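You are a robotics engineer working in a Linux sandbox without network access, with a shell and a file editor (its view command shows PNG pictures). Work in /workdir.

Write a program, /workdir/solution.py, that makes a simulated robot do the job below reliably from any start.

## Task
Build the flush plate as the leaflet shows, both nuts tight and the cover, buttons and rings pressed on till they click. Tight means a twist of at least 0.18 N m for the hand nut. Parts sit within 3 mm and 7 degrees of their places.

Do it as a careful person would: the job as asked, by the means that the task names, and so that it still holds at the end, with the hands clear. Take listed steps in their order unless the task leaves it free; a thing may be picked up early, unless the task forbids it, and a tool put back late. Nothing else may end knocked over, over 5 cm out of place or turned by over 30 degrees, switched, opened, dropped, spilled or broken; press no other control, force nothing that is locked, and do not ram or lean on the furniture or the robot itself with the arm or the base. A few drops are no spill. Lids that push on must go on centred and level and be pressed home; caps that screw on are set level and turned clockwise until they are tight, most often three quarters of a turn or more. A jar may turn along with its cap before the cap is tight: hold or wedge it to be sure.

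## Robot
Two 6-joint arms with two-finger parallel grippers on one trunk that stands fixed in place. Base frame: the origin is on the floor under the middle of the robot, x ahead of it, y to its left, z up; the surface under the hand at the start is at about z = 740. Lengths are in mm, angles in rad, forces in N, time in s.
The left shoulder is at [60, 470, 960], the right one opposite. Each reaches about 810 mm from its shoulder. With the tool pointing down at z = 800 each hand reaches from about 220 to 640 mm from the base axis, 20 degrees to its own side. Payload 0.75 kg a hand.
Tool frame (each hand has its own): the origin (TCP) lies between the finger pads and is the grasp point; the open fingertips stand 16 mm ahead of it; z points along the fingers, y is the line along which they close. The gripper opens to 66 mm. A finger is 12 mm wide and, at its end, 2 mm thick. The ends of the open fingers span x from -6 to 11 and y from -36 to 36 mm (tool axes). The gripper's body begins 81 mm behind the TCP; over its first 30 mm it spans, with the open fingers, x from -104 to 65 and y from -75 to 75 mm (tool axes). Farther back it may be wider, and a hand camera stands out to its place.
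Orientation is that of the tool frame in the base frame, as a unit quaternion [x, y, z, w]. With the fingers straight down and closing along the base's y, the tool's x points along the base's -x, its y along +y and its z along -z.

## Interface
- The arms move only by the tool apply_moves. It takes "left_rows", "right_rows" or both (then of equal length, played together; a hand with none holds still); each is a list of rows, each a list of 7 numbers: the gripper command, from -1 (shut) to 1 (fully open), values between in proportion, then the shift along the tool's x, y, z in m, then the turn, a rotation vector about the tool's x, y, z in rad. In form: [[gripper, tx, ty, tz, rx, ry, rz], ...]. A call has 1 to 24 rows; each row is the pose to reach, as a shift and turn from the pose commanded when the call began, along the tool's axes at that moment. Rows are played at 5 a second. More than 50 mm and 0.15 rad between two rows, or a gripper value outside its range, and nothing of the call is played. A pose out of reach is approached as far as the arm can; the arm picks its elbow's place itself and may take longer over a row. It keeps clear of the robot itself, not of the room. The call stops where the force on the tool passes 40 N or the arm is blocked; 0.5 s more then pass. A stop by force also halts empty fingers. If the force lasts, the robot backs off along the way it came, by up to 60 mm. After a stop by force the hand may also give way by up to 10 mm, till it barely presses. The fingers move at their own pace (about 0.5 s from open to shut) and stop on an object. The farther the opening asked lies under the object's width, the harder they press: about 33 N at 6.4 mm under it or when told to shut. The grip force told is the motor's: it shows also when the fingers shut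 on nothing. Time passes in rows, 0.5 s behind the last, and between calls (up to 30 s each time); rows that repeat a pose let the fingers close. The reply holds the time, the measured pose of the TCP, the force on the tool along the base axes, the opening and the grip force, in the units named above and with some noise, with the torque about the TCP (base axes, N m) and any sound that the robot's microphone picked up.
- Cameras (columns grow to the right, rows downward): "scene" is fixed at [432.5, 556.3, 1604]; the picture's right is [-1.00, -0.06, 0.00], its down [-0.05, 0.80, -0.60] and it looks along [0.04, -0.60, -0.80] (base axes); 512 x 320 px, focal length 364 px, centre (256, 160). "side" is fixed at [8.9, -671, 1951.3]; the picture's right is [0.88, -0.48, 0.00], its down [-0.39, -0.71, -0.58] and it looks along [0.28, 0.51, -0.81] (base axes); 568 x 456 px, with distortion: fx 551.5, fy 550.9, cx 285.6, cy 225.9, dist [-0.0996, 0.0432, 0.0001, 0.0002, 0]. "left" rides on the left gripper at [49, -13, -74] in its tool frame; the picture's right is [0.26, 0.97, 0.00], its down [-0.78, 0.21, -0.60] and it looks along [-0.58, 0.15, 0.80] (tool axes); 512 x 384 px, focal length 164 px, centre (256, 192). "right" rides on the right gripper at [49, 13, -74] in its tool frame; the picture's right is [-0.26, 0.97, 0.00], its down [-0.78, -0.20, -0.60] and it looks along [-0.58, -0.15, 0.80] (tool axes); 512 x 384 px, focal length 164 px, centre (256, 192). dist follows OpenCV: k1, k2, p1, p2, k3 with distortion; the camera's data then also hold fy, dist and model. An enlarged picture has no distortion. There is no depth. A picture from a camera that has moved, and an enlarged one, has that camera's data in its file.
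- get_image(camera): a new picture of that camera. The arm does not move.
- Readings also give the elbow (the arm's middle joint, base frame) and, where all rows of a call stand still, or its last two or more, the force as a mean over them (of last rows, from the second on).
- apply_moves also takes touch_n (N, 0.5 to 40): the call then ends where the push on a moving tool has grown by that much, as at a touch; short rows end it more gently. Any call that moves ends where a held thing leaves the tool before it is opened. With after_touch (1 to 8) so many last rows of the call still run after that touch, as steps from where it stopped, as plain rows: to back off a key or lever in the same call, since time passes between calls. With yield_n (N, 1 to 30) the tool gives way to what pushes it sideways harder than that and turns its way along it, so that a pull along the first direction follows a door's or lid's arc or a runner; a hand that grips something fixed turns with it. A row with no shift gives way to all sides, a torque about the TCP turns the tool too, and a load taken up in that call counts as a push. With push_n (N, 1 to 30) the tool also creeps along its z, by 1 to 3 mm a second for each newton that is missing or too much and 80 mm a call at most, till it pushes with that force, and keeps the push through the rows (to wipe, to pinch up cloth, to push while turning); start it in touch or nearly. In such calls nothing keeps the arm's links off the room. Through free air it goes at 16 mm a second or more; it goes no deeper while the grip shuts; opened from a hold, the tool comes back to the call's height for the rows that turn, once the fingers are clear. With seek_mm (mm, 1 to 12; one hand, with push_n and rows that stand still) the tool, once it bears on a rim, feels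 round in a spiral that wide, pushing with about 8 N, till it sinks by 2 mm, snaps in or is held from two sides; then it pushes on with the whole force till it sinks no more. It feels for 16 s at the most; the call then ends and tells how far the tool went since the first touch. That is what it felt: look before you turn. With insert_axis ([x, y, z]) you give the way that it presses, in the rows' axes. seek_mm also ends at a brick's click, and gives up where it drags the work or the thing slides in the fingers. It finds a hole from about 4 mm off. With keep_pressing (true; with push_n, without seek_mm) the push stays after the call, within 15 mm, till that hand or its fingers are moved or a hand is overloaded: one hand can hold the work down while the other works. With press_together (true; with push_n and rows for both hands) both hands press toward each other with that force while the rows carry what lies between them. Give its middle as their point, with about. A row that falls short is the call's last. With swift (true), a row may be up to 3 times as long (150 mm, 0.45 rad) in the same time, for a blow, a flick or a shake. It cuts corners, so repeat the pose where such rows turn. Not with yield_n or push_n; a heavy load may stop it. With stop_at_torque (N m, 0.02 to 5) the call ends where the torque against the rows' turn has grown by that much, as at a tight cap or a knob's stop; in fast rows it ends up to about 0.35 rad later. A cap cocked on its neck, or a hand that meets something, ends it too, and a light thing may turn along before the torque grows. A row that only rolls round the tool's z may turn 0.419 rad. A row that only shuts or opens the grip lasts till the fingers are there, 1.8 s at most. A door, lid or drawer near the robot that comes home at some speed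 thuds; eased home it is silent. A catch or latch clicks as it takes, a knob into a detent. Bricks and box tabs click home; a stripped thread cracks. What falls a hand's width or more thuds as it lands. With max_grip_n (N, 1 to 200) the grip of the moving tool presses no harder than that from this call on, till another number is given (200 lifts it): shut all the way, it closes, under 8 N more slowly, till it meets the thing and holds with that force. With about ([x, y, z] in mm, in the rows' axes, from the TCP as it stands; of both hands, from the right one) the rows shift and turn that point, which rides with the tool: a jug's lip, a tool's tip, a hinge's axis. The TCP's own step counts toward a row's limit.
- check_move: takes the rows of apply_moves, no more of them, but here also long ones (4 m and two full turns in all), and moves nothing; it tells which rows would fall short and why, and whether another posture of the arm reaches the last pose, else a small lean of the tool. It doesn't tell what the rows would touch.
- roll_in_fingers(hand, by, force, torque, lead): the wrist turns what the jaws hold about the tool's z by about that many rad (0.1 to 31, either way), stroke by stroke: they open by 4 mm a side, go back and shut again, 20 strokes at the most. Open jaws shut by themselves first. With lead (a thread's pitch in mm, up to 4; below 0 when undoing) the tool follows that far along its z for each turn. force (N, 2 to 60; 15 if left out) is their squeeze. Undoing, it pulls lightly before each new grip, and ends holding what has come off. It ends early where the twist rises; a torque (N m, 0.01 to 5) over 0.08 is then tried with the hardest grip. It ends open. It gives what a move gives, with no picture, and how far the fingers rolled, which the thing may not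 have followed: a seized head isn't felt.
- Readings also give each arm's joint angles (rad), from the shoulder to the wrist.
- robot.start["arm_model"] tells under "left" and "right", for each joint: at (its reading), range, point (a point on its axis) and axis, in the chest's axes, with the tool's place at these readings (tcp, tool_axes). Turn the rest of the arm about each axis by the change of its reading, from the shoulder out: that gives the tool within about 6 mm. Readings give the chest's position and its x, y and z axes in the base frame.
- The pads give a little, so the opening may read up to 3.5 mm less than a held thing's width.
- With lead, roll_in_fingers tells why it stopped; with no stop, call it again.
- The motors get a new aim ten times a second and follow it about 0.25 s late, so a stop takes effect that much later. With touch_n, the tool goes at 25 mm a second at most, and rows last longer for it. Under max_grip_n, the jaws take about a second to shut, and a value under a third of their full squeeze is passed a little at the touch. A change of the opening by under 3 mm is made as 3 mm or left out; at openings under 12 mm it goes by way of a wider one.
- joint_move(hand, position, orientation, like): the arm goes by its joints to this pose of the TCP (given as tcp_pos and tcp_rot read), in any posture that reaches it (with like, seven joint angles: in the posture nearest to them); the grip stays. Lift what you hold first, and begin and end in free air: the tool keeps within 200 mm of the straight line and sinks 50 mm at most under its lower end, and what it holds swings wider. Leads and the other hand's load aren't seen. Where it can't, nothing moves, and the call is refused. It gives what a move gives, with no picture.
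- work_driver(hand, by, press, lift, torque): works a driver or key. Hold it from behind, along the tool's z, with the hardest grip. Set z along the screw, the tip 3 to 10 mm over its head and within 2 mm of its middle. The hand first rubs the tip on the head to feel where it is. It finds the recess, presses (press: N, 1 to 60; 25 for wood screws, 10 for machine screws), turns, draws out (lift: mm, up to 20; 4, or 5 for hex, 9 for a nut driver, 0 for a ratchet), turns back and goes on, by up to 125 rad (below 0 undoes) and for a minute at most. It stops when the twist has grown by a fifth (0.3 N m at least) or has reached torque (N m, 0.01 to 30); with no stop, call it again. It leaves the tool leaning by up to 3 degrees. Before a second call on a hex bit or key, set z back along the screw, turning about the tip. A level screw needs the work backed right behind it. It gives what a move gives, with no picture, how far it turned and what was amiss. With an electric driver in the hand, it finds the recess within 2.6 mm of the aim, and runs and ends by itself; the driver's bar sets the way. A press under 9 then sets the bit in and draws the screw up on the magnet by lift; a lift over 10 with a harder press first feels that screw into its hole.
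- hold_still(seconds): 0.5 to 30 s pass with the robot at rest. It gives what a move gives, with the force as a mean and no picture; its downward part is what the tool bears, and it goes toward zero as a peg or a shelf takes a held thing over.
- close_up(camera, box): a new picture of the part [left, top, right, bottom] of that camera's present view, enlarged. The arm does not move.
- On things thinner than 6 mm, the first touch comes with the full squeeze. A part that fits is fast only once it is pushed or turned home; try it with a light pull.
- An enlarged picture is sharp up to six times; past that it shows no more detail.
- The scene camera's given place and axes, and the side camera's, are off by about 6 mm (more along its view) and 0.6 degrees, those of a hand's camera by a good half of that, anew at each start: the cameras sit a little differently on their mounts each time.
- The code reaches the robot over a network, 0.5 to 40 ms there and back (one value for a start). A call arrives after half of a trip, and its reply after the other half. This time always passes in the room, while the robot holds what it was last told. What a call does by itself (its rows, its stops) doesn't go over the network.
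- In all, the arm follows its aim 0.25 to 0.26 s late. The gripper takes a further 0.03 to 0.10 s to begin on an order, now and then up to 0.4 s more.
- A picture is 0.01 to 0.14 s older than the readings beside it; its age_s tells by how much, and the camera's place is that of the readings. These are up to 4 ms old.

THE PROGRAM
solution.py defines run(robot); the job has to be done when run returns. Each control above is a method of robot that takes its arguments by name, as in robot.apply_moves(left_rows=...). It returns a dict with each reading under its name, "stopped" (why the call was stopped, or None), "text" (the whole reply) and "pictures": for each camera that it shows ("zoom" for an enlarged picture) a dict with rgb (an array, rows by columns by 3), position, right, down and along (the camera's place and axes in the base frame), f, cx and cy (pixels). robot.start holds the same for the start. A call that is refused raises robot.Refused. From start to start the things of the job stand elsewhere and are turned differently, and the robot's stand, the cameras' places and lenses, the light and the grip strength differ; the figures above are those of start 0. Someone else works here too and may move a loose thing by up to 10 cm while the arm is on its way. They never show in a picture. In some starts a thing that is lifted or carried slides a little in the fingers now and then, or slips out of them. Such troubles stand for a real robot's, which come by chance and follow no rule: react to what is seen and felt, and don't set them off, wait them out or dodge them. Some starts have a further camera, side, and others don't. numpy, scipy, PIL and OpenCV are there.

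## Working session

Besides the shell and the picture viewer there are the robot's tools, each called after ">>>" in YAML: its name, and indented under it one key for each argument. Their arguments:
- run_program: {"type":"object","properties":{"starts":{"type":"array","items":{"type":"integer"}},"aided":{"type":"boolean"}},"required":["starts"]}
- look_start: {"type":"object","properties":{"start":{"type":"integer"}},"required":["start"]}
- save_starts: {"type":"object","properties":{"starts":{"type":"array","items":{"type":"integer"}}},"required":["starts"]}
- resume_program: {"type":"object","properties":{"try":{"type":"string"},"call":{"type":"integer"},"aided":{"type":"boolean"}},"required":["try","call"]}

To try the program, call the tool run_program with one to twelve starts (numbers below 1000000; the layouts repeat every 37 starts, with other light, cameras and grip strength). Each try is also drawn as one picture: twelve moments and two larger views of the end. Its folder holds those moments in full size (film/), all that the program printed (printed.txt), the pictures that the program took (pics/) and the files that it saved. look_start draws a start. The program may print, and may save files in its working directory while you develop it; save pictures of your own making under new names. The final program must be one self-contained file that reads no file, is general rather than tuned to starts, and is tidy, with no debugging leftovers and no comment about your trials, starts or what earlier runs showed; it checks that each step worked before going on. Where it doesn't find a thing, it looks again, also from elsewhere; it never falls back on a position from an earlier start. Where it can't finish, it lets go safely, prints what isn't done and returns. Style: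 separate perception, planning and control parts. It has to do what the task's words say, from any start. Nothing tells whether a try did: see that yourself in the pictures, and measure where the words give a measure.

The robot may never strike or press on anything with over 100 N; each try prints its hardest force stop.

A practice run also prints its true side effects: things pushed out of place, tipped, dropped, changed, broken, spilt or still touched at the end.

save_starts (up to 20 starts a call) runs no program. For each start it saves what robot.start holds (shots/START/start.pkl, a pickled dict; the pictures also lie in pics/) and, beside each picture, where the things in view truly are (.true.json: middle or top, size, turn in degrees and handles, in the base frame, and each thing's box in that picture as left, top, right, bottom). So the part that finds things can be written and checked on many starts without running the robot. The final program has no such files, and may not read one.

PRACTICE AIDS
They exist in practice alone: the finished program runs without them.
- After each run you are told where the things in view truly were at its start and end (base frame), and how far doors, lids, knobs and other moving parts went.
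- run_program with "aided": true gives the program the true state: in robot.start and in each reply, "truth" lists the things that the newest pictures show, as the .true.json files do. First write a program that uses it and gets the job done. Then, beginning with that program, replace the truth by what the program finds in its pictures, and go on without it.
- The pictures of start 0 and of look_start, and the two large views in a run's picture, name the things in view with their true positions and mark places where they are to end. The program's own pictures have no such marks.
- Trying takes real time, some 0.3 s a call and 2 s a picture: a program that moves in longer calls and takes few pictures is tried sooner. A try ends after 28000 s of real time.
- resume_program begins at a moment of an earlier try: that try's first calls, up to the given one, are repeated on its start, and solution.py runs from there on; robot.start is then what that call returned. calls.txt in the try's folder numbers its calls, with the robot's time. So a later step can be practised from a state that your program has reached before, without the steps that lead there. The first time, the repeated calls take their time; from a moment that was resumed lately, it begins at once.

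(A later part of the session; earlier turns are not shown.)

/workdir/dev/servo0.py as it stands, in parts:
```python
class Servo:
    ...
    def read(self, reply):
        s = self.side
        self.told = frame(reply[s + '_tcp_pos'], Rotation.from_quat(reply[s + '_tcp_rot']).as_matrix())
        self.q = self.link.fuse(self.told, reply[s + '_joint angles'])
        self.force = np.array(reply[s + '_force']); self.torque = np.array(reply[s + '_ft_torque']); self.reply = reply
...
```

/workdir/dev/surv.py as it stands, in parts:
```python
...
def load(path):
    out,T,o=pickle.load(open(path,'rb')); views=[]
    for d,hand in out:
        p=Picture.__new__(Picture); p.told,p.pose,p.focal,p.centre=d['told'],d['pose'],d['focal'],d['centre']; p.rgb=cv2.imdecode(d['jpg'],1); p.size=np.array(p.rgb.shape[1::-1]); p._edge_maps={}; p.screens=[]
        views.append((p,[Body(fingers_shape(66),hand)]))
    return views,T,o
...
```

>>> run_program:
  starts: [111026,111007,111011,111003,111019,111030,222023,222012]

```text
start 111026: the program ran to its end; ended at 1265 s after 872 calls; force stops 0; side effects: none; picture: runs/079_start111026/film.png
truly, at the start (base frame, mm): cross brace middle [707.0, 305.0, 764.0], turned -90.0 degrees; red push rod middle [462.0, 41.0, 766.0], turned -118.0 degrees; return spring middle [448.0, 105.0, 756.0], turned 100.0 degrees; blue push rod middle [519.0, 234.0, 766.0], turned 66.0 degrees; return spring middle [499.0, 378.0, 756.0], turned 17.0 degrees; hand nut middle [475.0, 253.0, 757.0], turned -145.0 degrees; large flush button middle [424.0, -59.0, 761.0], turned 139.0 degrees; hand nut middle [591.0, 372.0, 757.0], turned 126.0 degrees; small flush button middle [447.0, -170.0, 761.0], turned 134.0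 degrees; cover plate middle [596.0, -169.0, 767.0], turned -90.0 degrees; large trim ring middle [600.0, 261.0, 754.0], turned -115.0 degrees; small trim ring middle [443.0, -244.0, 754.0], turned -66.0 degrees; guest soap middle [485.0, -330.0, 751.0], turned -90.0 degrees; back plate middle [572.0, 65.0, 769.0], turned -90.0 degrees; flush plate board middle [602.0, 55.0, 749.0], turned -90.0 degrees; lip balm tin middle [568.0, -330.0, 750.0], turned -90.0 degrees
truly, at the end (base frame, mm): cross brace middle [571.0, 64.0, 762.0], turned -90.0 degrees; red push rod middle [571.0, 107.0, 774.0], turned -103.0 degrees; return spring middle [571.0, 107.0, 774.0], turned 114.0 degrees; blue push rod middle [571.0, 22.0, 774.0], turned 51.0 degrees; return spring middle [571.0, 22.0, 774.0], turned -100.0 degrees; hand nut middle [529.0, 65.0, 775.0], turned 169.0 degrees; large flush button middle [571.0, 107.0, 793.0], turned 170.0 degrees; hand nut middle [613.0, 65.0, 775.0], turned 82.0 degrees; small flush button middle [571.0, 22.0, 793.0], turned 43.0 degrees; cover plate middle [571.0, 65.0, 777.0], turned -90.0 degrees; large trim ring middle [571.0, 107.0, 796.0], turned -131.0 degrees; small trim ring middle [571.0, 23.0, 796.0], turned 41.0 degrees; guest soap middle [485.0, -330.0, 751.0], turned -90.0 degrees; green guest tray left front ear middle [472.0, -458.0, 741.0], turned to -0.0 degrees (shut 90.0, open 0.0); green guest tray left inner wall middle [548.0, -412.0, 741.0], turned to -0.0 degrees (shut 90.0, open 0.0); green guest tray left wall top middle [548.0, -435.0, 741.0], turned to -0.0 degrees (shut 90.0, open 0.0)
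truly, parts that move: green guest tray left inner wall turns from 90 (shut) to 0 (open) degrees: -0 at the start, -0 to -0 on the way, -0 at the end; green guest tray left front ear turns from 90 (shut) to 0 (open) degrees: -0 at the start, -0 to -0 on the way, -0 at the end; green guest tray left wall top turns from 90 (shut) to 0 (open) degrees: -0 at the start, -0 to -0 on the way, -0 at the end; green guest tray left outer wall turns from 90 (shut) to 0 (open) degrees: 0 at the start, 0 to 0 on the way, 0 at the end
Trying again: the spring on the blue rod does not go in.
The flush plate is built.

start 111007: the program ran to its end; ended at 1166 s after 866 calls; force stops 0; side effects: none; picture: runs/079_start111007/film.png
truly, at the start (base frame, mm): cross brace middle [707.0, 205.0, 764.0], turned -90.0 degrees; red push rod middle [431.0, 13.0, 766.0], turned 33.0 degrees; return spring middle [481.0, 182.0, 756.0], turned 104.0 degrees; blue push rod middle [463.0, 278.0, 766.0], turned -68.0 degrees; return spring middle [422.0, 195.0, 756.0], turned -107.0 degrees; hand nut middle [430.0, 133.0, 757.0], turned 51.0 degrees; large flush button middle [454.0, -138.0, 761.0], turned 3.0 degrees; hand nut middle [624.0, 257.0, 757.0], turned 177.0 degrees; small flush button middle [472.0, -258.0, 761.0], turned -90.0 degrees; cover plate middle [596.0, -269.0, 767.0], turned -90.0 degrees; large trim ring middle [617.0, 130.0, 754.0], turned -90.0 degrees; small trim ring middle [472.0, -331.0, 754.0], turned -90.0 degrees; back plate middle [572.0, -35.0, 769.0], turned -90.0 degrees
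truly, at the end (base frame, mm): cross brace middle [570.0, -36.0, 762.0], turned -90.0 degrees; red push rod middle [570.0, 6.0, 774.0], turned 47.0 degrees; return spring middle [569.0, 5.0, 774.0], turned 44.0 degrees; blue push rod middle [570.0, -78.0, 774.0], turned -95.0 degrees; hand nut middle [612.0, -36.0, 775.0], turned -13.0 degrees; large flush button middle [570.0, 6.0, 793.0], turned 33.0 degrees; hand nut middle [528.0, -36.0, 775.0], turned 113.0 degrees; small flush button middle [570.0, -78.0, 793.0], turned -90.0 degrees; cover plate middle [570.0, -36.0, 777.0], turned -90.0 degrees; large trim ring middle [570.0, 6.0, 796.0], turned -106.0 degrees; small trim ring middle [570.0, -78.0, 796.0], turned -89.0 degrees; guest soap middle [485.0, -430.0, 751.0], turned -90.0 degrees; green guest tray left front ear middle [472.0, -558.0, 741.0], turned to -0.0 degrees (shut 90.0, open 0.0); lip balm tin middle [568.0, -430.0, 750.0], turned -90.0 degrees; green guest tray left inner wall middle [548.0, -512.0, 741.0], turned to -0.0 degrees (shut 90.0, open 0.0); green guest tray left wall top middle [548.0, -535.0, 741.0], turned to -0.0 degrees (shut 90.0, open 0.0)
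truly, parts that move: green guest tray left inner wall turns from 90 (shut) to 0 (open) degrees: -0 at the start, -0 to -0 on the way, -0 at the end; green guest tray left front ear turns from 90 (shut) to 0 (open) degrees: -0 at the start, -0 to -0 on the way, -0 at the end; green guest tray left wall top turns from 90 (shut) to 0 (open) degrees: -0 at the start, -0 to -0 on the way, -0 at the end
The flush plate is built.

start 111011: the program ran to its end; ended at 989 s after 740 calls; force stops 0; side effects: none; picture: runs/079_start111011/film.png
truly, at the start (base frame, mm): cross brace middle [557.0, 305.0, 764.0], turned -90.0 degrees; red push rod middle [465.0, 279.0, 766.0], turned 2.0 degrees; return spring middle [480.0, 377.0, 756.0], turned -104.0 degrees; blue push rod middle [407.0, 316.0, 766.0], turned -49.0 degrees; return spring middle [330.0, 90.0, 756.0], turned -14.0 degrees; hand nut middle [440.0, 359.0, 757.0], turned 14.0 degrees; large flush button middle [315.0, -7.0, 761.0], turned 167.0 degrees; hand nut middle [343.0, 358.0, 757.0], turned -46.0 degrees; small flush button middle [289.0, -90.0, 761.0], turned -101.0 degrees; cover plate middle [446.0, -169.0, 767.0], turned -90.0 degrees; large trim ring middle [467.0, 230.0, 754.0], turned -90.0 degrees; small trim ring middle [291.0, -226.0, 754.0], turned 82.0 degrees; flush plate leaflet middle [584.0, -5.0, 897.0], turned -90.0 degrees; back plate middle [422.0, 65.0, 769.0], turned -90.0 degrees; flush plate board middle [452.0, 55.0, 749.0], turned -90.0 degrees; guest soap middle [335.0, -330.0, 751.0], turned -90.0 degrees
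truly, at the end (base frame, mm): cross brace middle [420.0, 67.0, 762.0], turned -90.0 degrees; red push rod middle [420.0, 109.0, 774.0], turned -30.0 degrees; return spring middle [420.0, 25.0, 774.0], turned -134.0 degrees; blue push rod middle [420.0, 24.0, 774.0], turned -78.0 degrees; return spring middle [420.0, 109.0, 774.0], turned 0.0 degrees; hand nut middle [462.0, 66.0, 775.0], turned -67.0 degrees; large flush button middle [420.0, 109.0, 793.0], turned 152.0 degrees; hand nut middle [378.0, 66.0, 775.0], turned -138.0 degrees; small flush button middle [420.0, 24.0, 793.0], turned -70.0 degrees; cover plate middle [420.0, 66.0, 777.0], turned -90.0 degrees; large trim ring middle [420.0, 108.0, 796.0], turned -75.0 degrees; small trim ring middle [420.0, 24.0, 796.0], turned 113.0 degrees; guest soap middle [335.0, -330.0, 751.0], turned -90.0 degrees; green guest tray left front ear middle [322.0, -458.0, 741.0], turned to -0.0 degrees (shut 90.0, open 0.0); green guest tray left inner wall middle [398.0, -412.0, 741.0], turned to -0.0 degrees (shut 90.0, open 0.0); lip balm tin middle [418.0, -330.0, 750.0], turned -90.0 degrees
truly, parts that move: green guest tray left inner wall turns from 90 (shut) to 0 (open) degrees: -0 at the start, -0 to -0 on the way, -0 at the end; green guest tray left front ear turns from 90 (shut) to 0 (open) degrees: -0 at the start, -0 to -0 on the way, -0 at the end
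The flush plate is built.

start 111003: the program ran to its end; ended at 1051 s after 758 calls; force stops 0; side effects: none; picture: runs/079_start111003/film.png
truly, at the start (base frame, mm): cross brace middle [557.0, 155.0, 764.0], turned -90.0 degrees; red push rod middle [315.0, -174.0, 766.0], turned 48.0 degrees; return spring middle [296.0, 46.0, 756.0], turned 87.0 degrees; blue push rod middle [436.0, 199.0, 766.0], turned 131.0 degrees; return spring middle [290.0, 234.0, 756.0], turned 98.0 degrees; hand nut middle [296.0, -28.0, 757.0], turned -73.0 degrees; large flush button middle [322.0, -235.0, 761.0], turned -90.0 degrees; hand nut middle [289.0, 142.0, 757.0], turned 135.0 degrees; small flush button middle [339.0, -295.0, 761.0], turned -117.0 degrees; cover plate middle [446.0, -319.0, 767.0], turned -90.0 degrees; large trim ring middle [431.0, 66.0, 754.0], turned -148.0 degrees; small trim ring middle [299.0, -399.0, 754.0], turned -141.0 degrees; flush plate leaflet middle [583.0, -155.0, 897.0], turned -90.0 degrees; back plate middle [422.0, -85.0, 769.0], turned -90.0 degrees; flush plate board middle [452.0, -95.0, 749.0], turned -90.0 degrees; guest soap middle [335.0, -480.0, 751.0], turned -90.0 degrees
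truly, at the end (base frame, mm): cross brace middle [422.0, -83.0, 762.0], turned -90.0 degrees; red push rod middle [422.0, -41.0, 774.0], turned 48.0 degrees; return spring middle [422.0, -42.0, 774.0], turned 78.0 degrees; blue push rod middle [422.0, -125.0, 774.0], turned 25.0 degrees; return spring middle [422.0, -125.0, 774.0], turned -166.0 degrees; hand nut middle [464.0, -83.0, 775.0], turned -80.0 degrees; large flush button middle [422.0, -41.0, 793.0], turned -90.0 degrees; hand nut middle [380.0, -83.0, 775.0], turned 77.0 degrees; small flush button middle [422.0, -125.0, 793.0], turned -102.0 degrees; cover plate middle [422.0, -83.0, 777.0], turned -90.0 degrees; large trim ring middle [423.0, -41.0, 796.0], turned -161.0 degrees; small trim ring middle [422.0, -125.0, 796.0], turned -110.0 degrees; guest soap middle [335.0, -480.0, 751.0], turned -90.0 degrees; lip balm tin middle [418.0, -480.0, 750.0], turned -90.0 degrees; hand lotion middle [505.0, -480.0, 776.0], turned -90.0 degrees; green guest tray left inner wall middle [398.0, -562.0, 741.0], turned to -0.0 degrees (shut 90.0, open 0.0)
truly, parts that move: green guest tray left inner wall turns from 90 (shut) to 0 (open) degrees: -0 at the start, -0 to -0 on the way, -0 at the end; green guest tray left wall top turns from 90 (shut) to 0 (open) degrees: -0 at the start, -0 to -0 on the way, -0 at the end
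The flush plate is built.

start 111019: the program ran to its end; ended at 1021 s after 774 calls; force stops 0; side effects: none; picture: runs/079_start111019/film.png
truly, at the start (base frame, mm): cross brace middle [557.0, 305.0, 764.0], turned -90.0 degrees; red push rod middle [269.0, 204.0, 766.0], turned -86.0 degrees; return spring middle [280.0, 356.0, 756.0], turned 51.0 degrees; blue push rod middle [365.0, 380.0, 766.0], turned -176.0 degrees; return spring middle [315.0, 204.0, 756.0], turned -29.0 degrees; hand nut middle [288.0, 124.0, 757.0], turned 151.0 degrees; large flush button middle [285.0, -83.0, 761.0], turned 7.0 degrees; hand nut middle [269.0, 250.0, 757.0], turned -46.0 degrees; small flush button middle [322.0, -158.0, 761.0], turned -90.0 degrees; cover plate middle [427.0, -174.0, 767.0], turned 88.0 degrees; large trim ring middle [445.0, 263.0, 754.0], turned -132.0 degrees; small trim ring middle [287.0, -233.0, 754.0], turned 129.0 degrees; flush plate leaflet middle [584.0, -5.0, 897.0], turned -90.0 degrees; back plate middle [422.0, 65.0, 769.0], turned -90.0 degrees; flush plate board middle [452.0, 55.0, 749.0], turned -90.0 degrees; guest soap middle [335.0, -330.0, 751.0], turned -90.0 degrees
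truly, at the end (base frame, mm): cross brace middle [422.0, 65.0, 762.0], turned -90.0 degrees; red push rod middle [422.0, 107.0, 774.0], turned -85.0 degrees; return spring middle [422.0, 107.0, 774.0], turned 33.0 degrees; blue push rod middle [422.0, 23.0, 774.0], turned 152.0 degrees; return spring middle [421.0, 23.0, 774.0], turned -13.0 degrees; hand nut middle [380.0, 65.0, 775.0], turned 133.0 degrees; large flush button middle [422.0, 107.0, 793.0], turned 22.0 degrees; hand nut middle [464.0, 65.0, 775.0], turned -93.0 degrees; small flush button middle [422.0, 23.0, 793.0], turned -75.0 degrees; cover plate middle [422.0, 65.0, 777.0], turned -90.0 degrees; large trim ring middle [422.0, 107.0, 796.0], turned -148.0 degrees; small trim ring middle [422.0, 23.0, 796.0], turned 113.0 degrees; guest soap middle [335.0, -330.0, 751.0], turned -90.0 degrees; green guest tray left front ear middle [322.0, -458.0, 741.0], turned to -0.0 degrees (shut 90.0, open 0.0); green guest tray left inner wall middle [398.0, -412.0, 741.0], turned to -0.0 degrees (shut 90.0, open 0.0); green guest tray left wall top middle [398.0, -435.0, 741.0], turned to -0.0 degrees (shut 90.0, open 0.0)
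truly, parts that move: green guest tray left inner wall turns from 90 (shut) to 0 (open) degrees: -0 at the start, -0 to -0 on the way, -0 at the end; green guest tray left front ear turns from 90 (shut) to 0 (open) degrees: -0 at the start, -0 to -0 on the way, -0 at the end; green guest tray left wall top turns from 90 (shut) to 0 (open) degrees: -0 at the start, -0 to -0 on the way, -0 at the end; green guest tray left outer wall turns from 90 (shut) to 0 (open) degrees: 0 at the start, 0 to 0 on the way, 0 at the end
Trying again: the cover plate is not where it was expected.
The flush plate is built.

start 111030: the program ran to its end; ended at 1059 s after 762 calls; force stops 0; side effects: none; picture: runs/079_start111030/film.png
truly, at the start (base frame, mm): cross brace middle [557.0, 305.0, 764.0], turned -90.0 degrees; red push rod middle [288.0, 32.0, 766.0], turned -60.0 degrees; return spring middle [465.0, 357.0, 756.0], turned -140.0 degrees; blue push rod middle [403.0, 325.0, 766.0], turned 120.0 degrees; return spring middle [414.0, 381.0, 756.0], turned 38.0 degrees; hand nut middle [315.0, 271.0, 757.0], turned 109.0 degrees; large flush button middle [282.0, -27.0, 761.0], turned 3.0 degrees; hand nut middle [276.0, 355.0, 757.0], turned 171.0 degrees; small flush button middle [322.0, -158.0, 761.0], turned -90.0 degrees; cover plate middle [426.0, -173.0, 767.0], turned -91.0 degrees; large trim ring middle [467.0, 230.0, 754.0], turned -90.0 degrees; small trim ring middle [279.0, -233.0, 754.0], turned 17.0 degrees; flush plate leaflet middle [584.0, -5.0, 897.0], turned -90.0 degrees; back plate middle [422.0, 65.0, 769.0], turned -90.0 degrees; flush plate board middle [452.0, 55.0, 749.0], turned -90.0 degrees; guest soap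 middle [335.0, -330.0, 751.0], turned -90.0 degrees
truly, at the end (base frame, mm): cross brace middle [421.0, 65.0, 762.0], turned -90.0 degrees; red push rod middle [421.0, 107.0, 774.0], turned -42.0 degrees; return spring middle [420.0, 21.0, 774.0], turned -171.0 degrees; blue push rod middle [421.0, 22.0, 774.0], turned 89.0 degrees; return spring middle [420.0, 107.0, 774.0], turned 10.0 degrees; hand nut middle [463.0, 64.0, 775.0], turned 44.0 degrees; large flush button middle [421.0, 107.0, 793.0], turned 17.0 degrees; hand nut middle [379.0, 64.0, 775.0], turned 125.0 degrees; small flush button middle [421.0, 22.0, 793.0], turned -76.0 degrees; cover plate middle [421.0, 64.0, 777.0], turned -90.0 degrees; large trim ring middle [421.0, 106.0, 796.0], turned -150.0 degrees; small trim ring middle [421.0, 22.0, 796.0], turned 61.0 degrees; guest soap middle [335.0, -330.0, 751.0], turned -90.0 degrees; green guest tray left front ear middle [322.0, -458.0, 741.0], turned to -0.0 degrees (shut 90.0, open 0.0); green guest tray left inner wall middle [398.0, -412.0, 741.0], turned to -0.0 degrees (shut 90.0, open 0.0); green guest tray left wall top middle [398.0, -435.0, 741.0], turned to -0.0 degrees (shut 90.0, open 0.0)
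truly, parts that move: green guest tray left inner wall turns from 90 (shut) to 0 (open) degrees: -0 at the start, -0 to -0 on the way, -0 at the end; green guest tray left front ear turns from 90 (shut) to 0 (open) degrees: -0 at the start, -0 to -0 on the way, -0 at the end; green guest tray left wall top turns from 90 (shut) to 0 (open) degrees: -0 at the start, -0 to -0 on the way, -0 at the end
The flush plate is built.

start 222023: the program ran to its end; ended at 1224 s after 934 calls; force stops 0; side effects: none; picture: runs/079_start222023/film.png
truly, at the start (base frame, mm): cross brace middle [557.0, 255.0, 764.0], turned -90.0 degrees; red push rod middle [298.0, 95.0, 766.0], turned 174.0 degrees; return spring middle [333.0, 192.0, 756.0], turned -14.0 degrees; blue push rod middle [280.0, -24.0, 766.0], turned 3.0 degrees; return spring middle [263.0, 80.0, 756.0], turned 121.0 degrees; hand nut middle [300.0, 236.0, 757.0], turned -100.0 degrees; large flush button middle [336.0, -166.0, 761.0], turned 20.0 degrees; hand nut middle [284.0, 344.0, 753.0], turned -153.0 degrees; small flush button middle [316.0, -72.0, 761.0], turned -64.0 degrees; cover plate middle [446.0, -219.0, 767.0], turned -90.0 degrees; large trim ring middle [449.0, 194.0, 754.0], turned 83.0 degrees; small trim ring middle [331.0, -273.0, 754.0], turned 26.0 degrees; back plate middle [422.0, 15.0, 769.0], turned -90.0 degrees; flush plate board middle [452.0, 5.0, 749.0], turned -90.0 degrees; flush plate leaflet middle [584.0, -55.0, 897.0], turned -90.0 degrees; guest soap middle [335.0, -380.0, 751.0], turned -90.0 degrees
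truly, at the end (base frame, mm): cross brace middle [417.0, 23.0, 762.0], turned -90.0 degrees; red push rod middle [417.0, 65.0, 774.0], turned -177.0 degrees; return spring middle [417.0, -20.0, 774.0], turned -16.0 degrees; blue push rod middle [417.0, -20.0, 774.0], turned 3.0 degrees; return spring middle [417.0, 64.0, 774.0], turned 177.0 degrees; hand nut middle [459.0, 22.0, 775.0], turned -149.0 degrees; large flush button middle [417.0, 65.0, 793.0], turned 34.0 degrees; hand nut middle [375.0, 22.0, 775.0], turned 8.0 degrees; small flush button middle [417.0, -20.0, 793.0], turned -49.0 degrees; cover plate middle [417.0, 22.0, 777.0], turned -90.0 degrees; large trim ring middle [417.0, 64.0, 796.0], turned 97.0 degrees; small trim ring middle [417.0, -20.0, 796.0], turned 41.0 degrees; guest soap middle [335.0, -380.0, 751.0], turned -90.0 degrees; lip balm tin middle [418.0, -380.0, 750.0], turned -90.0 degrees; green guest tray left front ear middle [322.0, -508.0, 741.0], turned to -0.0 degrees (shut 90.0, open 0.0); green guest tray left inner wall middle [398.0, -462.0, 741.0], turned to -0.0 degrees (shut 90.0, open 0.0)
truly, parts that move: green guest tray left inner wall turns from 90 (shut) to 0 (open) degrees: -0 at the start, -0 to -0 on the way, -0 at the end; green guest tray left front ear turns from 90 (shut) to 0 (open) degrees: -0 at the start, -0 to -0 on the way, -0 at the end
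Trying again: the left arm did not get through: stopped in row 4 (left hand): the held thing left the tool; the commanded pose is now the measured one.
Trying again: the cross brace is not where it was expected.
The flush plate is built.

start 222012: the program ran to its end; ended at 1183 s after 872 calls; force stops 0; side effects: none; picture: runs/079_start222012/film.png
truly, at the start (base frame, mm): cross brace middle [657.0, 355.0, 764.0], turned -90.0 degrees; red push rod middle [375.0, 374.0, 766.0], turned 55.0 degrees; return spring middle [428.0, 229.0, 756.0], turned 99.0 degrees; blue push rod middle [421.0, 145.0, 766.0], turned -177.0 degrees; return spring middle [374.0, 138.0, 756.0], turned -131.0 degrees; hand nut middle [519.0, 415.0, 757.0], turned 12.0 degrees; large flush button middle [381.0, -142.0, 761.0], turned -115.0 degrees; hand nut middle [563.0, 353.0, 757.0], turned 118.0 degrees; small flush button middle [368.0, 220.0, 761.0], turned -63.0 degrees; cover plate middle [546.0, -119.0, 767.0], turned -90.0 degrees; large trim ring middle [444.0, 299.0, 754.0], turned 177.0 degrees; small trim ring middle [410.0, -212.0, 754.0], turned -80.0 degrees; back plate middle [522.0, 115.0, 769.0], turned -90.0 degrees; guest soap middle [435.0, -280.0, 751.0], turned -90.0 degrees; flush plate board middle [552.0, 105.0, 749.0], turned -90.0 degrees; flush plate leaflet middle [684.0, 45.0, 897.0], turned -90.0 degrees
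truly, at the end (base frame, mm): cross brace middle [520.0, 118.0, 762.0], turned -90.0 degrees; red push rod middle [520.0, 159.0, 774.0], turned 44.0 degrees; return spring middle [520.0, 160.0, 774.0], turned 100.0 degrees; blue push rod middle [520.0, 75.0, 774.0], turned -179.0 degrees; return spring middle [520.0, 75.0, 774.0], turned -121.0 degrees; hand nut middle [478.0, 117.0, 775.0], turned -70.0 degrees; large flush button middle [520.0, 159.0, 793.0], turned -85.0 degrees; hand nut middle [562.0, 117.0, 775.0], turned 75.0 degrees; small flush button middle [520.0, 75.0, 793.0], turned -62.0 degrees; cover plate middle [520.0, 117.0, 777.0], turned -90.0 degrees; large trim ring middle [520.0, 159.0, 796.0], turned 148.0 degrees; small trim ring middle [521.0, 75.0, 796.0], turned 24.0 degrees; green guest tray left front ear middle [422.0, -408.0, 741.0], turned to -0.0 degrees (shut 90.0, open 0.0); guest soap middle [435.0, -280.0, 751.0], turned -90.0 degrees; green guest tray front wall middle [421.0, -535.0, 741.0], turned to -0.0 degrees (shut 90.0, open 0.0); green guest tray left inner wall middle [498.0, -362.0, 741.0], turned to -0.0 degrees (shut 90.0, open 0.0)
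truly, parts that move: green guest tray left inner wall turns from 90 (shut) to 0 (open) degrees: -0 at the start, -0 to -0 on the way, -0 at the end; green guest tray left front ear turns from 90 (shut) to 0 (open) degrees: -0 at the start, -0 to -0 on the way, -0 at the end; green guest tray front wall turns from 90 (shut) to 0 (open) degrees: -0 at the start, -0 to -0 on the way, -0 at the end; green guest tray left wall top turns from 90 (shut) to 0 (open) degrees: -0 at the start, -0 to -0 on the way, -0 at the end
Trying again: the left arm did not get through: stopped in row 4 (left hand): the held thing left the tool; the commanded pose is now the measured one.
The flush plate is built.
```

```bash
cd /workdir; ls runs/079_start222023/film; cd dev; cat t56.py; python t56.py 079 0
```

```text
00_0s.png
01_66s.png
02_93s.png
03_142s.png
04_212s.png
05_300s.png
06_377s.png
07_523s.png
08_736s.png
09_964s.png
10_1070s.png
11_1224s.png
"""the inspection pictures (before the cover and at the end) of self-contained runs"""
import sys,glob,json,os,cv2,numpy as np
ims=[]
for d in sorted(glob.glob('/workdir/runs/%s_start*'%sys.argv[1])):
    F={int(os.path.basename(f).split('_')[0]):f for f in glob.glob(d+'/pics/*.png') if not os.path.basename(f).startswith('000')}
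    N=sorted(F); J=lambda n:json.load(open(F[n][:-4]+'.json'))
    last=[n for n in N if 'zoom' in F[n]][-3:]; P=np.array([J(n)['position'] for n in last])
    Zs=[n for n in N if 'zoom' in F[n] and n<last[0]]
    pos={n:np.array(J(n)['position']) for n in Zs}
    trip=min(((np.abs(np.array([pos[n] for n in Zs[k:k+3]])-P).max(),Zs[k:k+3]) for k in range(len(Zs)-2)),key=lambda t:t[0])
    print(os.path.basename(d),trip)
    im=cv2.resize(cv2.imread(F[trip[1][int(sys.argv[2]) if len(sys.argv)>2 else 1]]),(440,330),interpolation=cv2.INTER_AREA); cv2.putText(im,d.split('start')[1],(5,20),0,.7,(0,0,255),2); ims.append(im)
while len(ims)%4: ims.append(0*ims[0])
cv2.imwrite('/tmp/s.png',np.vstack([np.hstack(ims[k:k+4]) for k in range(0,len(ims),4)]))
079_start111003 (np.float64(2.5), [531, 534, 537])
079_start111007 (np.float64(2.8999999999999773), [642, 645, 648])
079_start111011 (np.float64(2.1999999999999886), [498, 501, 504])
079_start111019 (np.float64(1.6000000000000085), [497, 501, 504])
079_start111026 (np.float64(1.6000000000000227), [616, 619, 622])
079_start111030 (np.float64(2.0), [525, 528, 531])
079_start222012 (np.float64(3.5), [536, 539, 542])
079_start222023 (np.float64(2.7999999999999545), [697, 700, 703])
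```

View /workdir/runs/079_start222023/film.png

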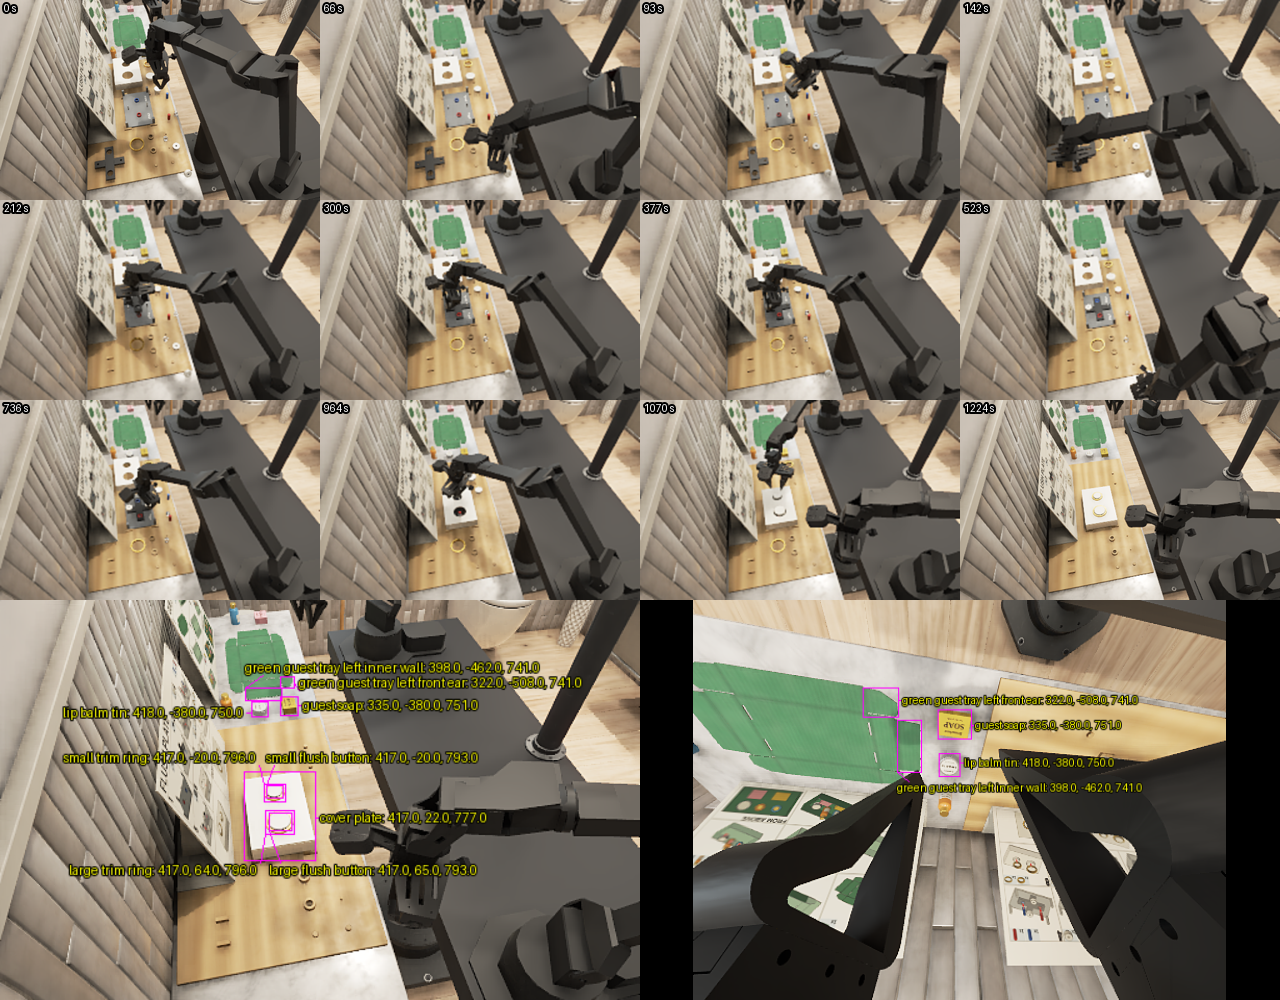

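View /tmp/s.png

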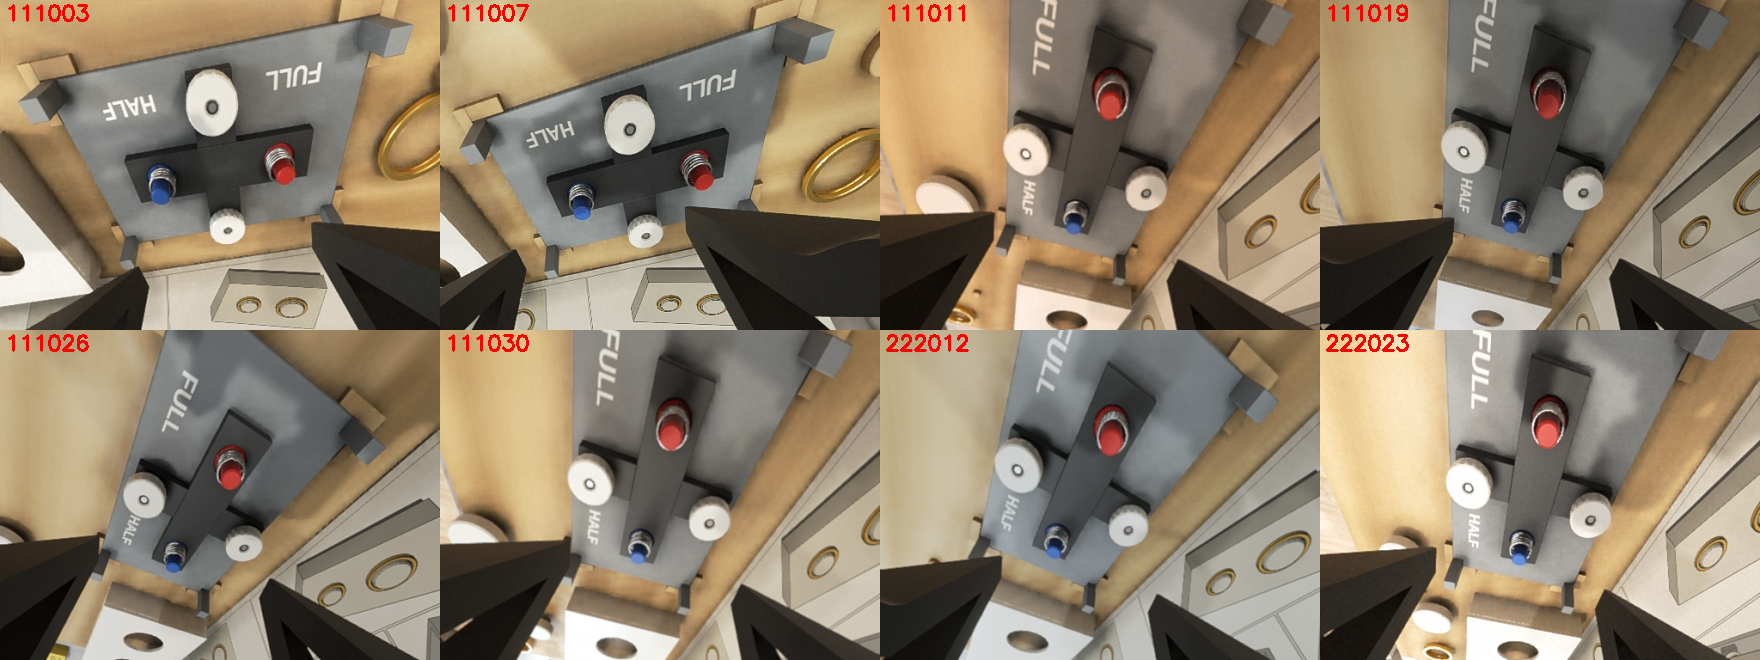

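```bash
cd /workdir/dev; cat > t65.py <<'E'
"""when the board moves"""
import pickle,glob,sys,re,numpy as np
for d in sorted(glob.glob('/workdir/runs/%s_*'%sys.argv[1])):
    first,calls=pickle.load(open(d+'/log.pkl','rb'))
    marks={}
    for l in open(d+'/o.txt'):
        m=re.match(r'\[(\d+)\] (TAKE|TIGHTEN|PRESS|INSPECT) ?(.{0,12})',l)
        if m: marks[int(m.group(1))]=m.group(2)[:2]+' '+m.group(3)
    pos=None; out=[]; last=None; name='start'; P0=None
    for i,c in enumerate(calls):
        T={t['name']:np.array(t['centre'][:2]) for t in (c[2].get('truth') or [])}
        if 'back plate' in T: pos=T['back plate']
        if P0 is None and pos is not None: P0=last=pos
        if i in marks or i==len(calls)-1:
            if pos is not None and np.abs(pos-last).max()>=1: out.append('%s %s'%(name,(pos-last).astype(int)))
            last=pos; name=marks.get(i)
    print(d.split('start')[1],P0,pos-P0,'; '.join(out))
E
python t65.py 078; python t65.py 055 2>/dev/null | head; python t65.py 053 2>/dev/null | head
```

```text
287756 [572. -35.] [-1. -1.] TA cross brace  [ 0 -1]; TI far hand nut [-1  0]; TA near hand nu [0 1]; TI near hand nu [ 0 -1]
322 [572.  65.] [-2.  4.] TA far hand nut [-1  0]; TI far hand nut [0 2]; TI near hand nu [-1  2]
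333022 [522.  15.] [ 2. -2.] TA far hand nut [ 0 -1]; TI far hand nut [ 1 -1]; TA near hand nu [-1  0]; TI near hand nu [1 0]; TA spring on th [ 0 -1]; TA spring on th [1 0]; PR cover plate [-1  0]; PR large flush  [0 1]; TA large trim r [ 1 -1]; PR large trim r [-1  1]; TA small trim r [1 0]
35 [472. -85.] [1. 1.] TA far hand nut [ 0 -1]; TI far hand nut [0 1]; TA near hand nu [-1  0]; TI near hand nu [2 1]; PR cover plate [-1  0]; TA small trim r [1 0]
444011 [422.  65.] [-3.  3.] TA far hand nut [-1  1]; TI far hand nut [-1  2]; TA near hand nu [-1  0]; TI near hand nu [0 1]; TA cover plate  [ 0 -1]
555026 [572.  65.] [-1.  0.] TA far hand nut [-1  0]; TI far hand nut [1 0]; TA near hand nu [-1  0]; TA red push rod [0 1]; TA spring on th [ 0 -1]; PR large trim r [0 1]; TA small trim r [ 0 -1]
100 [572.  65.] [0. 0.] TA cover plate  [ 0 -1]; PR cover plate [0 1]
137 [572.  65.] [0. 0.] TA cover plate  [ 0 -1]; PR cover plate [0 1]
174 [572.  65.] [0. 0.] 
211 [572.  65.] [0. 0.] TA cover plate  [1 0]; PR cover plate [-1  0]
26 [572.  65.] [0. 0.] TA cover plate  [1 1]; PR cover plate [-1 -1]
63 [572.  65.] [1. 0.] PR cover plate [1 0]
56 [422.  65.] [-1.  1.] TI far hand nut [-1  1]; TA near hand nu [0 1]; TA cover plate  [ 0 -1]
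57 [522. -85.] [-1.  2.] TA far hand nut [ 0 -1]; TI far hand nut [-3  0]; TA near hand nu [0 1]; TI near hand nu [3 2]; TA red push rod [-1 -1]; TA spring on th [0 1]; TA cover plate  [ 0 -1]; TA large trim r [0 1]
59 [522.  15.] [ 0. -1.] TA far hand nut [-1  0]; TI far hand nut [ 1 -1]; TI near hand nu [0 1]; TA red push rod [ 0 -1]; TA blue push ro [-1  0]; TA cover plate  [1 0]; PR cover plate [-1  0]; TA large flush  [1 1]; PR small trim r [ 0 -1]
79 [472.  65.] [-2.  4.] TA far hand nut [-1  1]; TI far hand nut [0 2]; TI near hand nu [-1  1]
81 [572. -35.] [-1. -1.] TA far hand nut [ 0 -1]; TI near hand nu [-1  0]; TA cover plate  [1 0]; PR large trim r [-1  0]
82 [422. 115.] [ 3. -2.] TI near hand nu [ 3 -2]
85 [422.  65.] [-3.  3.] TI far hand nut [-2  3]; TA near hand nu [-1  0]; TI near hand nu [1 0]; TA cover plate  [-1  0]; TA small trim r [ 0 -1]; PR small trim r [0 1]
86 [522. 115.] [-3.  3.] TA far hand nut [-1  0]; TI far hand nut [0 2]; TA near hand nu [-1  1]; TA spring on th [-1  0]; TA cover plate  [1 0]; TA cover plate  [-1  0]
```

```bash
cd /workdir/dev; cat > t66.py <<'E'
"""how far each nut ended past the six turns from where it was set on"""
import pickle,glob,sys,re,numpy as np
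for d in sorted(sum((glob.glob('/workdir/runs/%s_*'%r) for r in sys.argv[1:]),[])):
    if not glob.glob(d+'/log.pkl'): continue
    first,calls=pickle.load(open(d+'/log.pkl','rb'))
    if first: continue
    L=open(d+'/o.txt').read(); out=[]
    for m in re.finditer(r'\[(\d+)\] TIGHTEN (far|near)',L):
        n=int(m.group(1)); sign=1 if m.group(2)=='far' else -1; seq=[]; plate=None
        for i,c in enumerate(calls):
            T=c[2].get('truth') or []
            plate=next((np.array(t['centre']) for t in T if t['name']=='back plate'),plate)
            for t in T:
                if t['name']=='hand nut' and plate is not None and np.hypot(*(np.array(t['centre'])-plate-(42*sign,0,0))[:2])<4: seq.append((i,t['yaw'],t['centre'][2]))
        a=[s for s in seq if s[0]<=n]; 
        if a: out.append('%s %d (z %d->%d)'%(m.group(2),(a[-1][1]-seq[-1][1]+180)%360-180,a[-1][2],seq[-1][2]))
    print(d.split('/')[-1],'; '.join(out))
E
python t66.py 078 053
```

```text
053_start56 far 30 (z 781->775); near 29 (z 781->775)
053_start57 far 33 (z 781->775); near 29 (z 781->775)
053_start59 far 35 (z 781->775); near 32 (z 781->775)
053_start79 far 35 (z 781->775); near 31 (z 781->775)
053_start81 far 31 (z 781->775); near 38 (z 781->775)
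053_start82 far 34 (z 781->775); near 33 (z 781->775)
053_start85 far 38 (z 781->775); near 37 (z 781->775)
053_start86 far 32 (z 781->775); near 31 (z 781->775)
078_start287756 far 31 (z 781->775); near 36 (z 781->775)
078_start322 far 34 (z 781->775); near 32 (z 781->775)
078_start333022 far 34 (z 781->775); near 33 (z 781->775)
078_start35 far 36 (z 781->775); near 27 (z 781->775)
078_start444011 far 34 (z 781->775); near 34 (z 781->775)
078_start555026 far 38 (z 781->775); near 29 (z 781->775)
```

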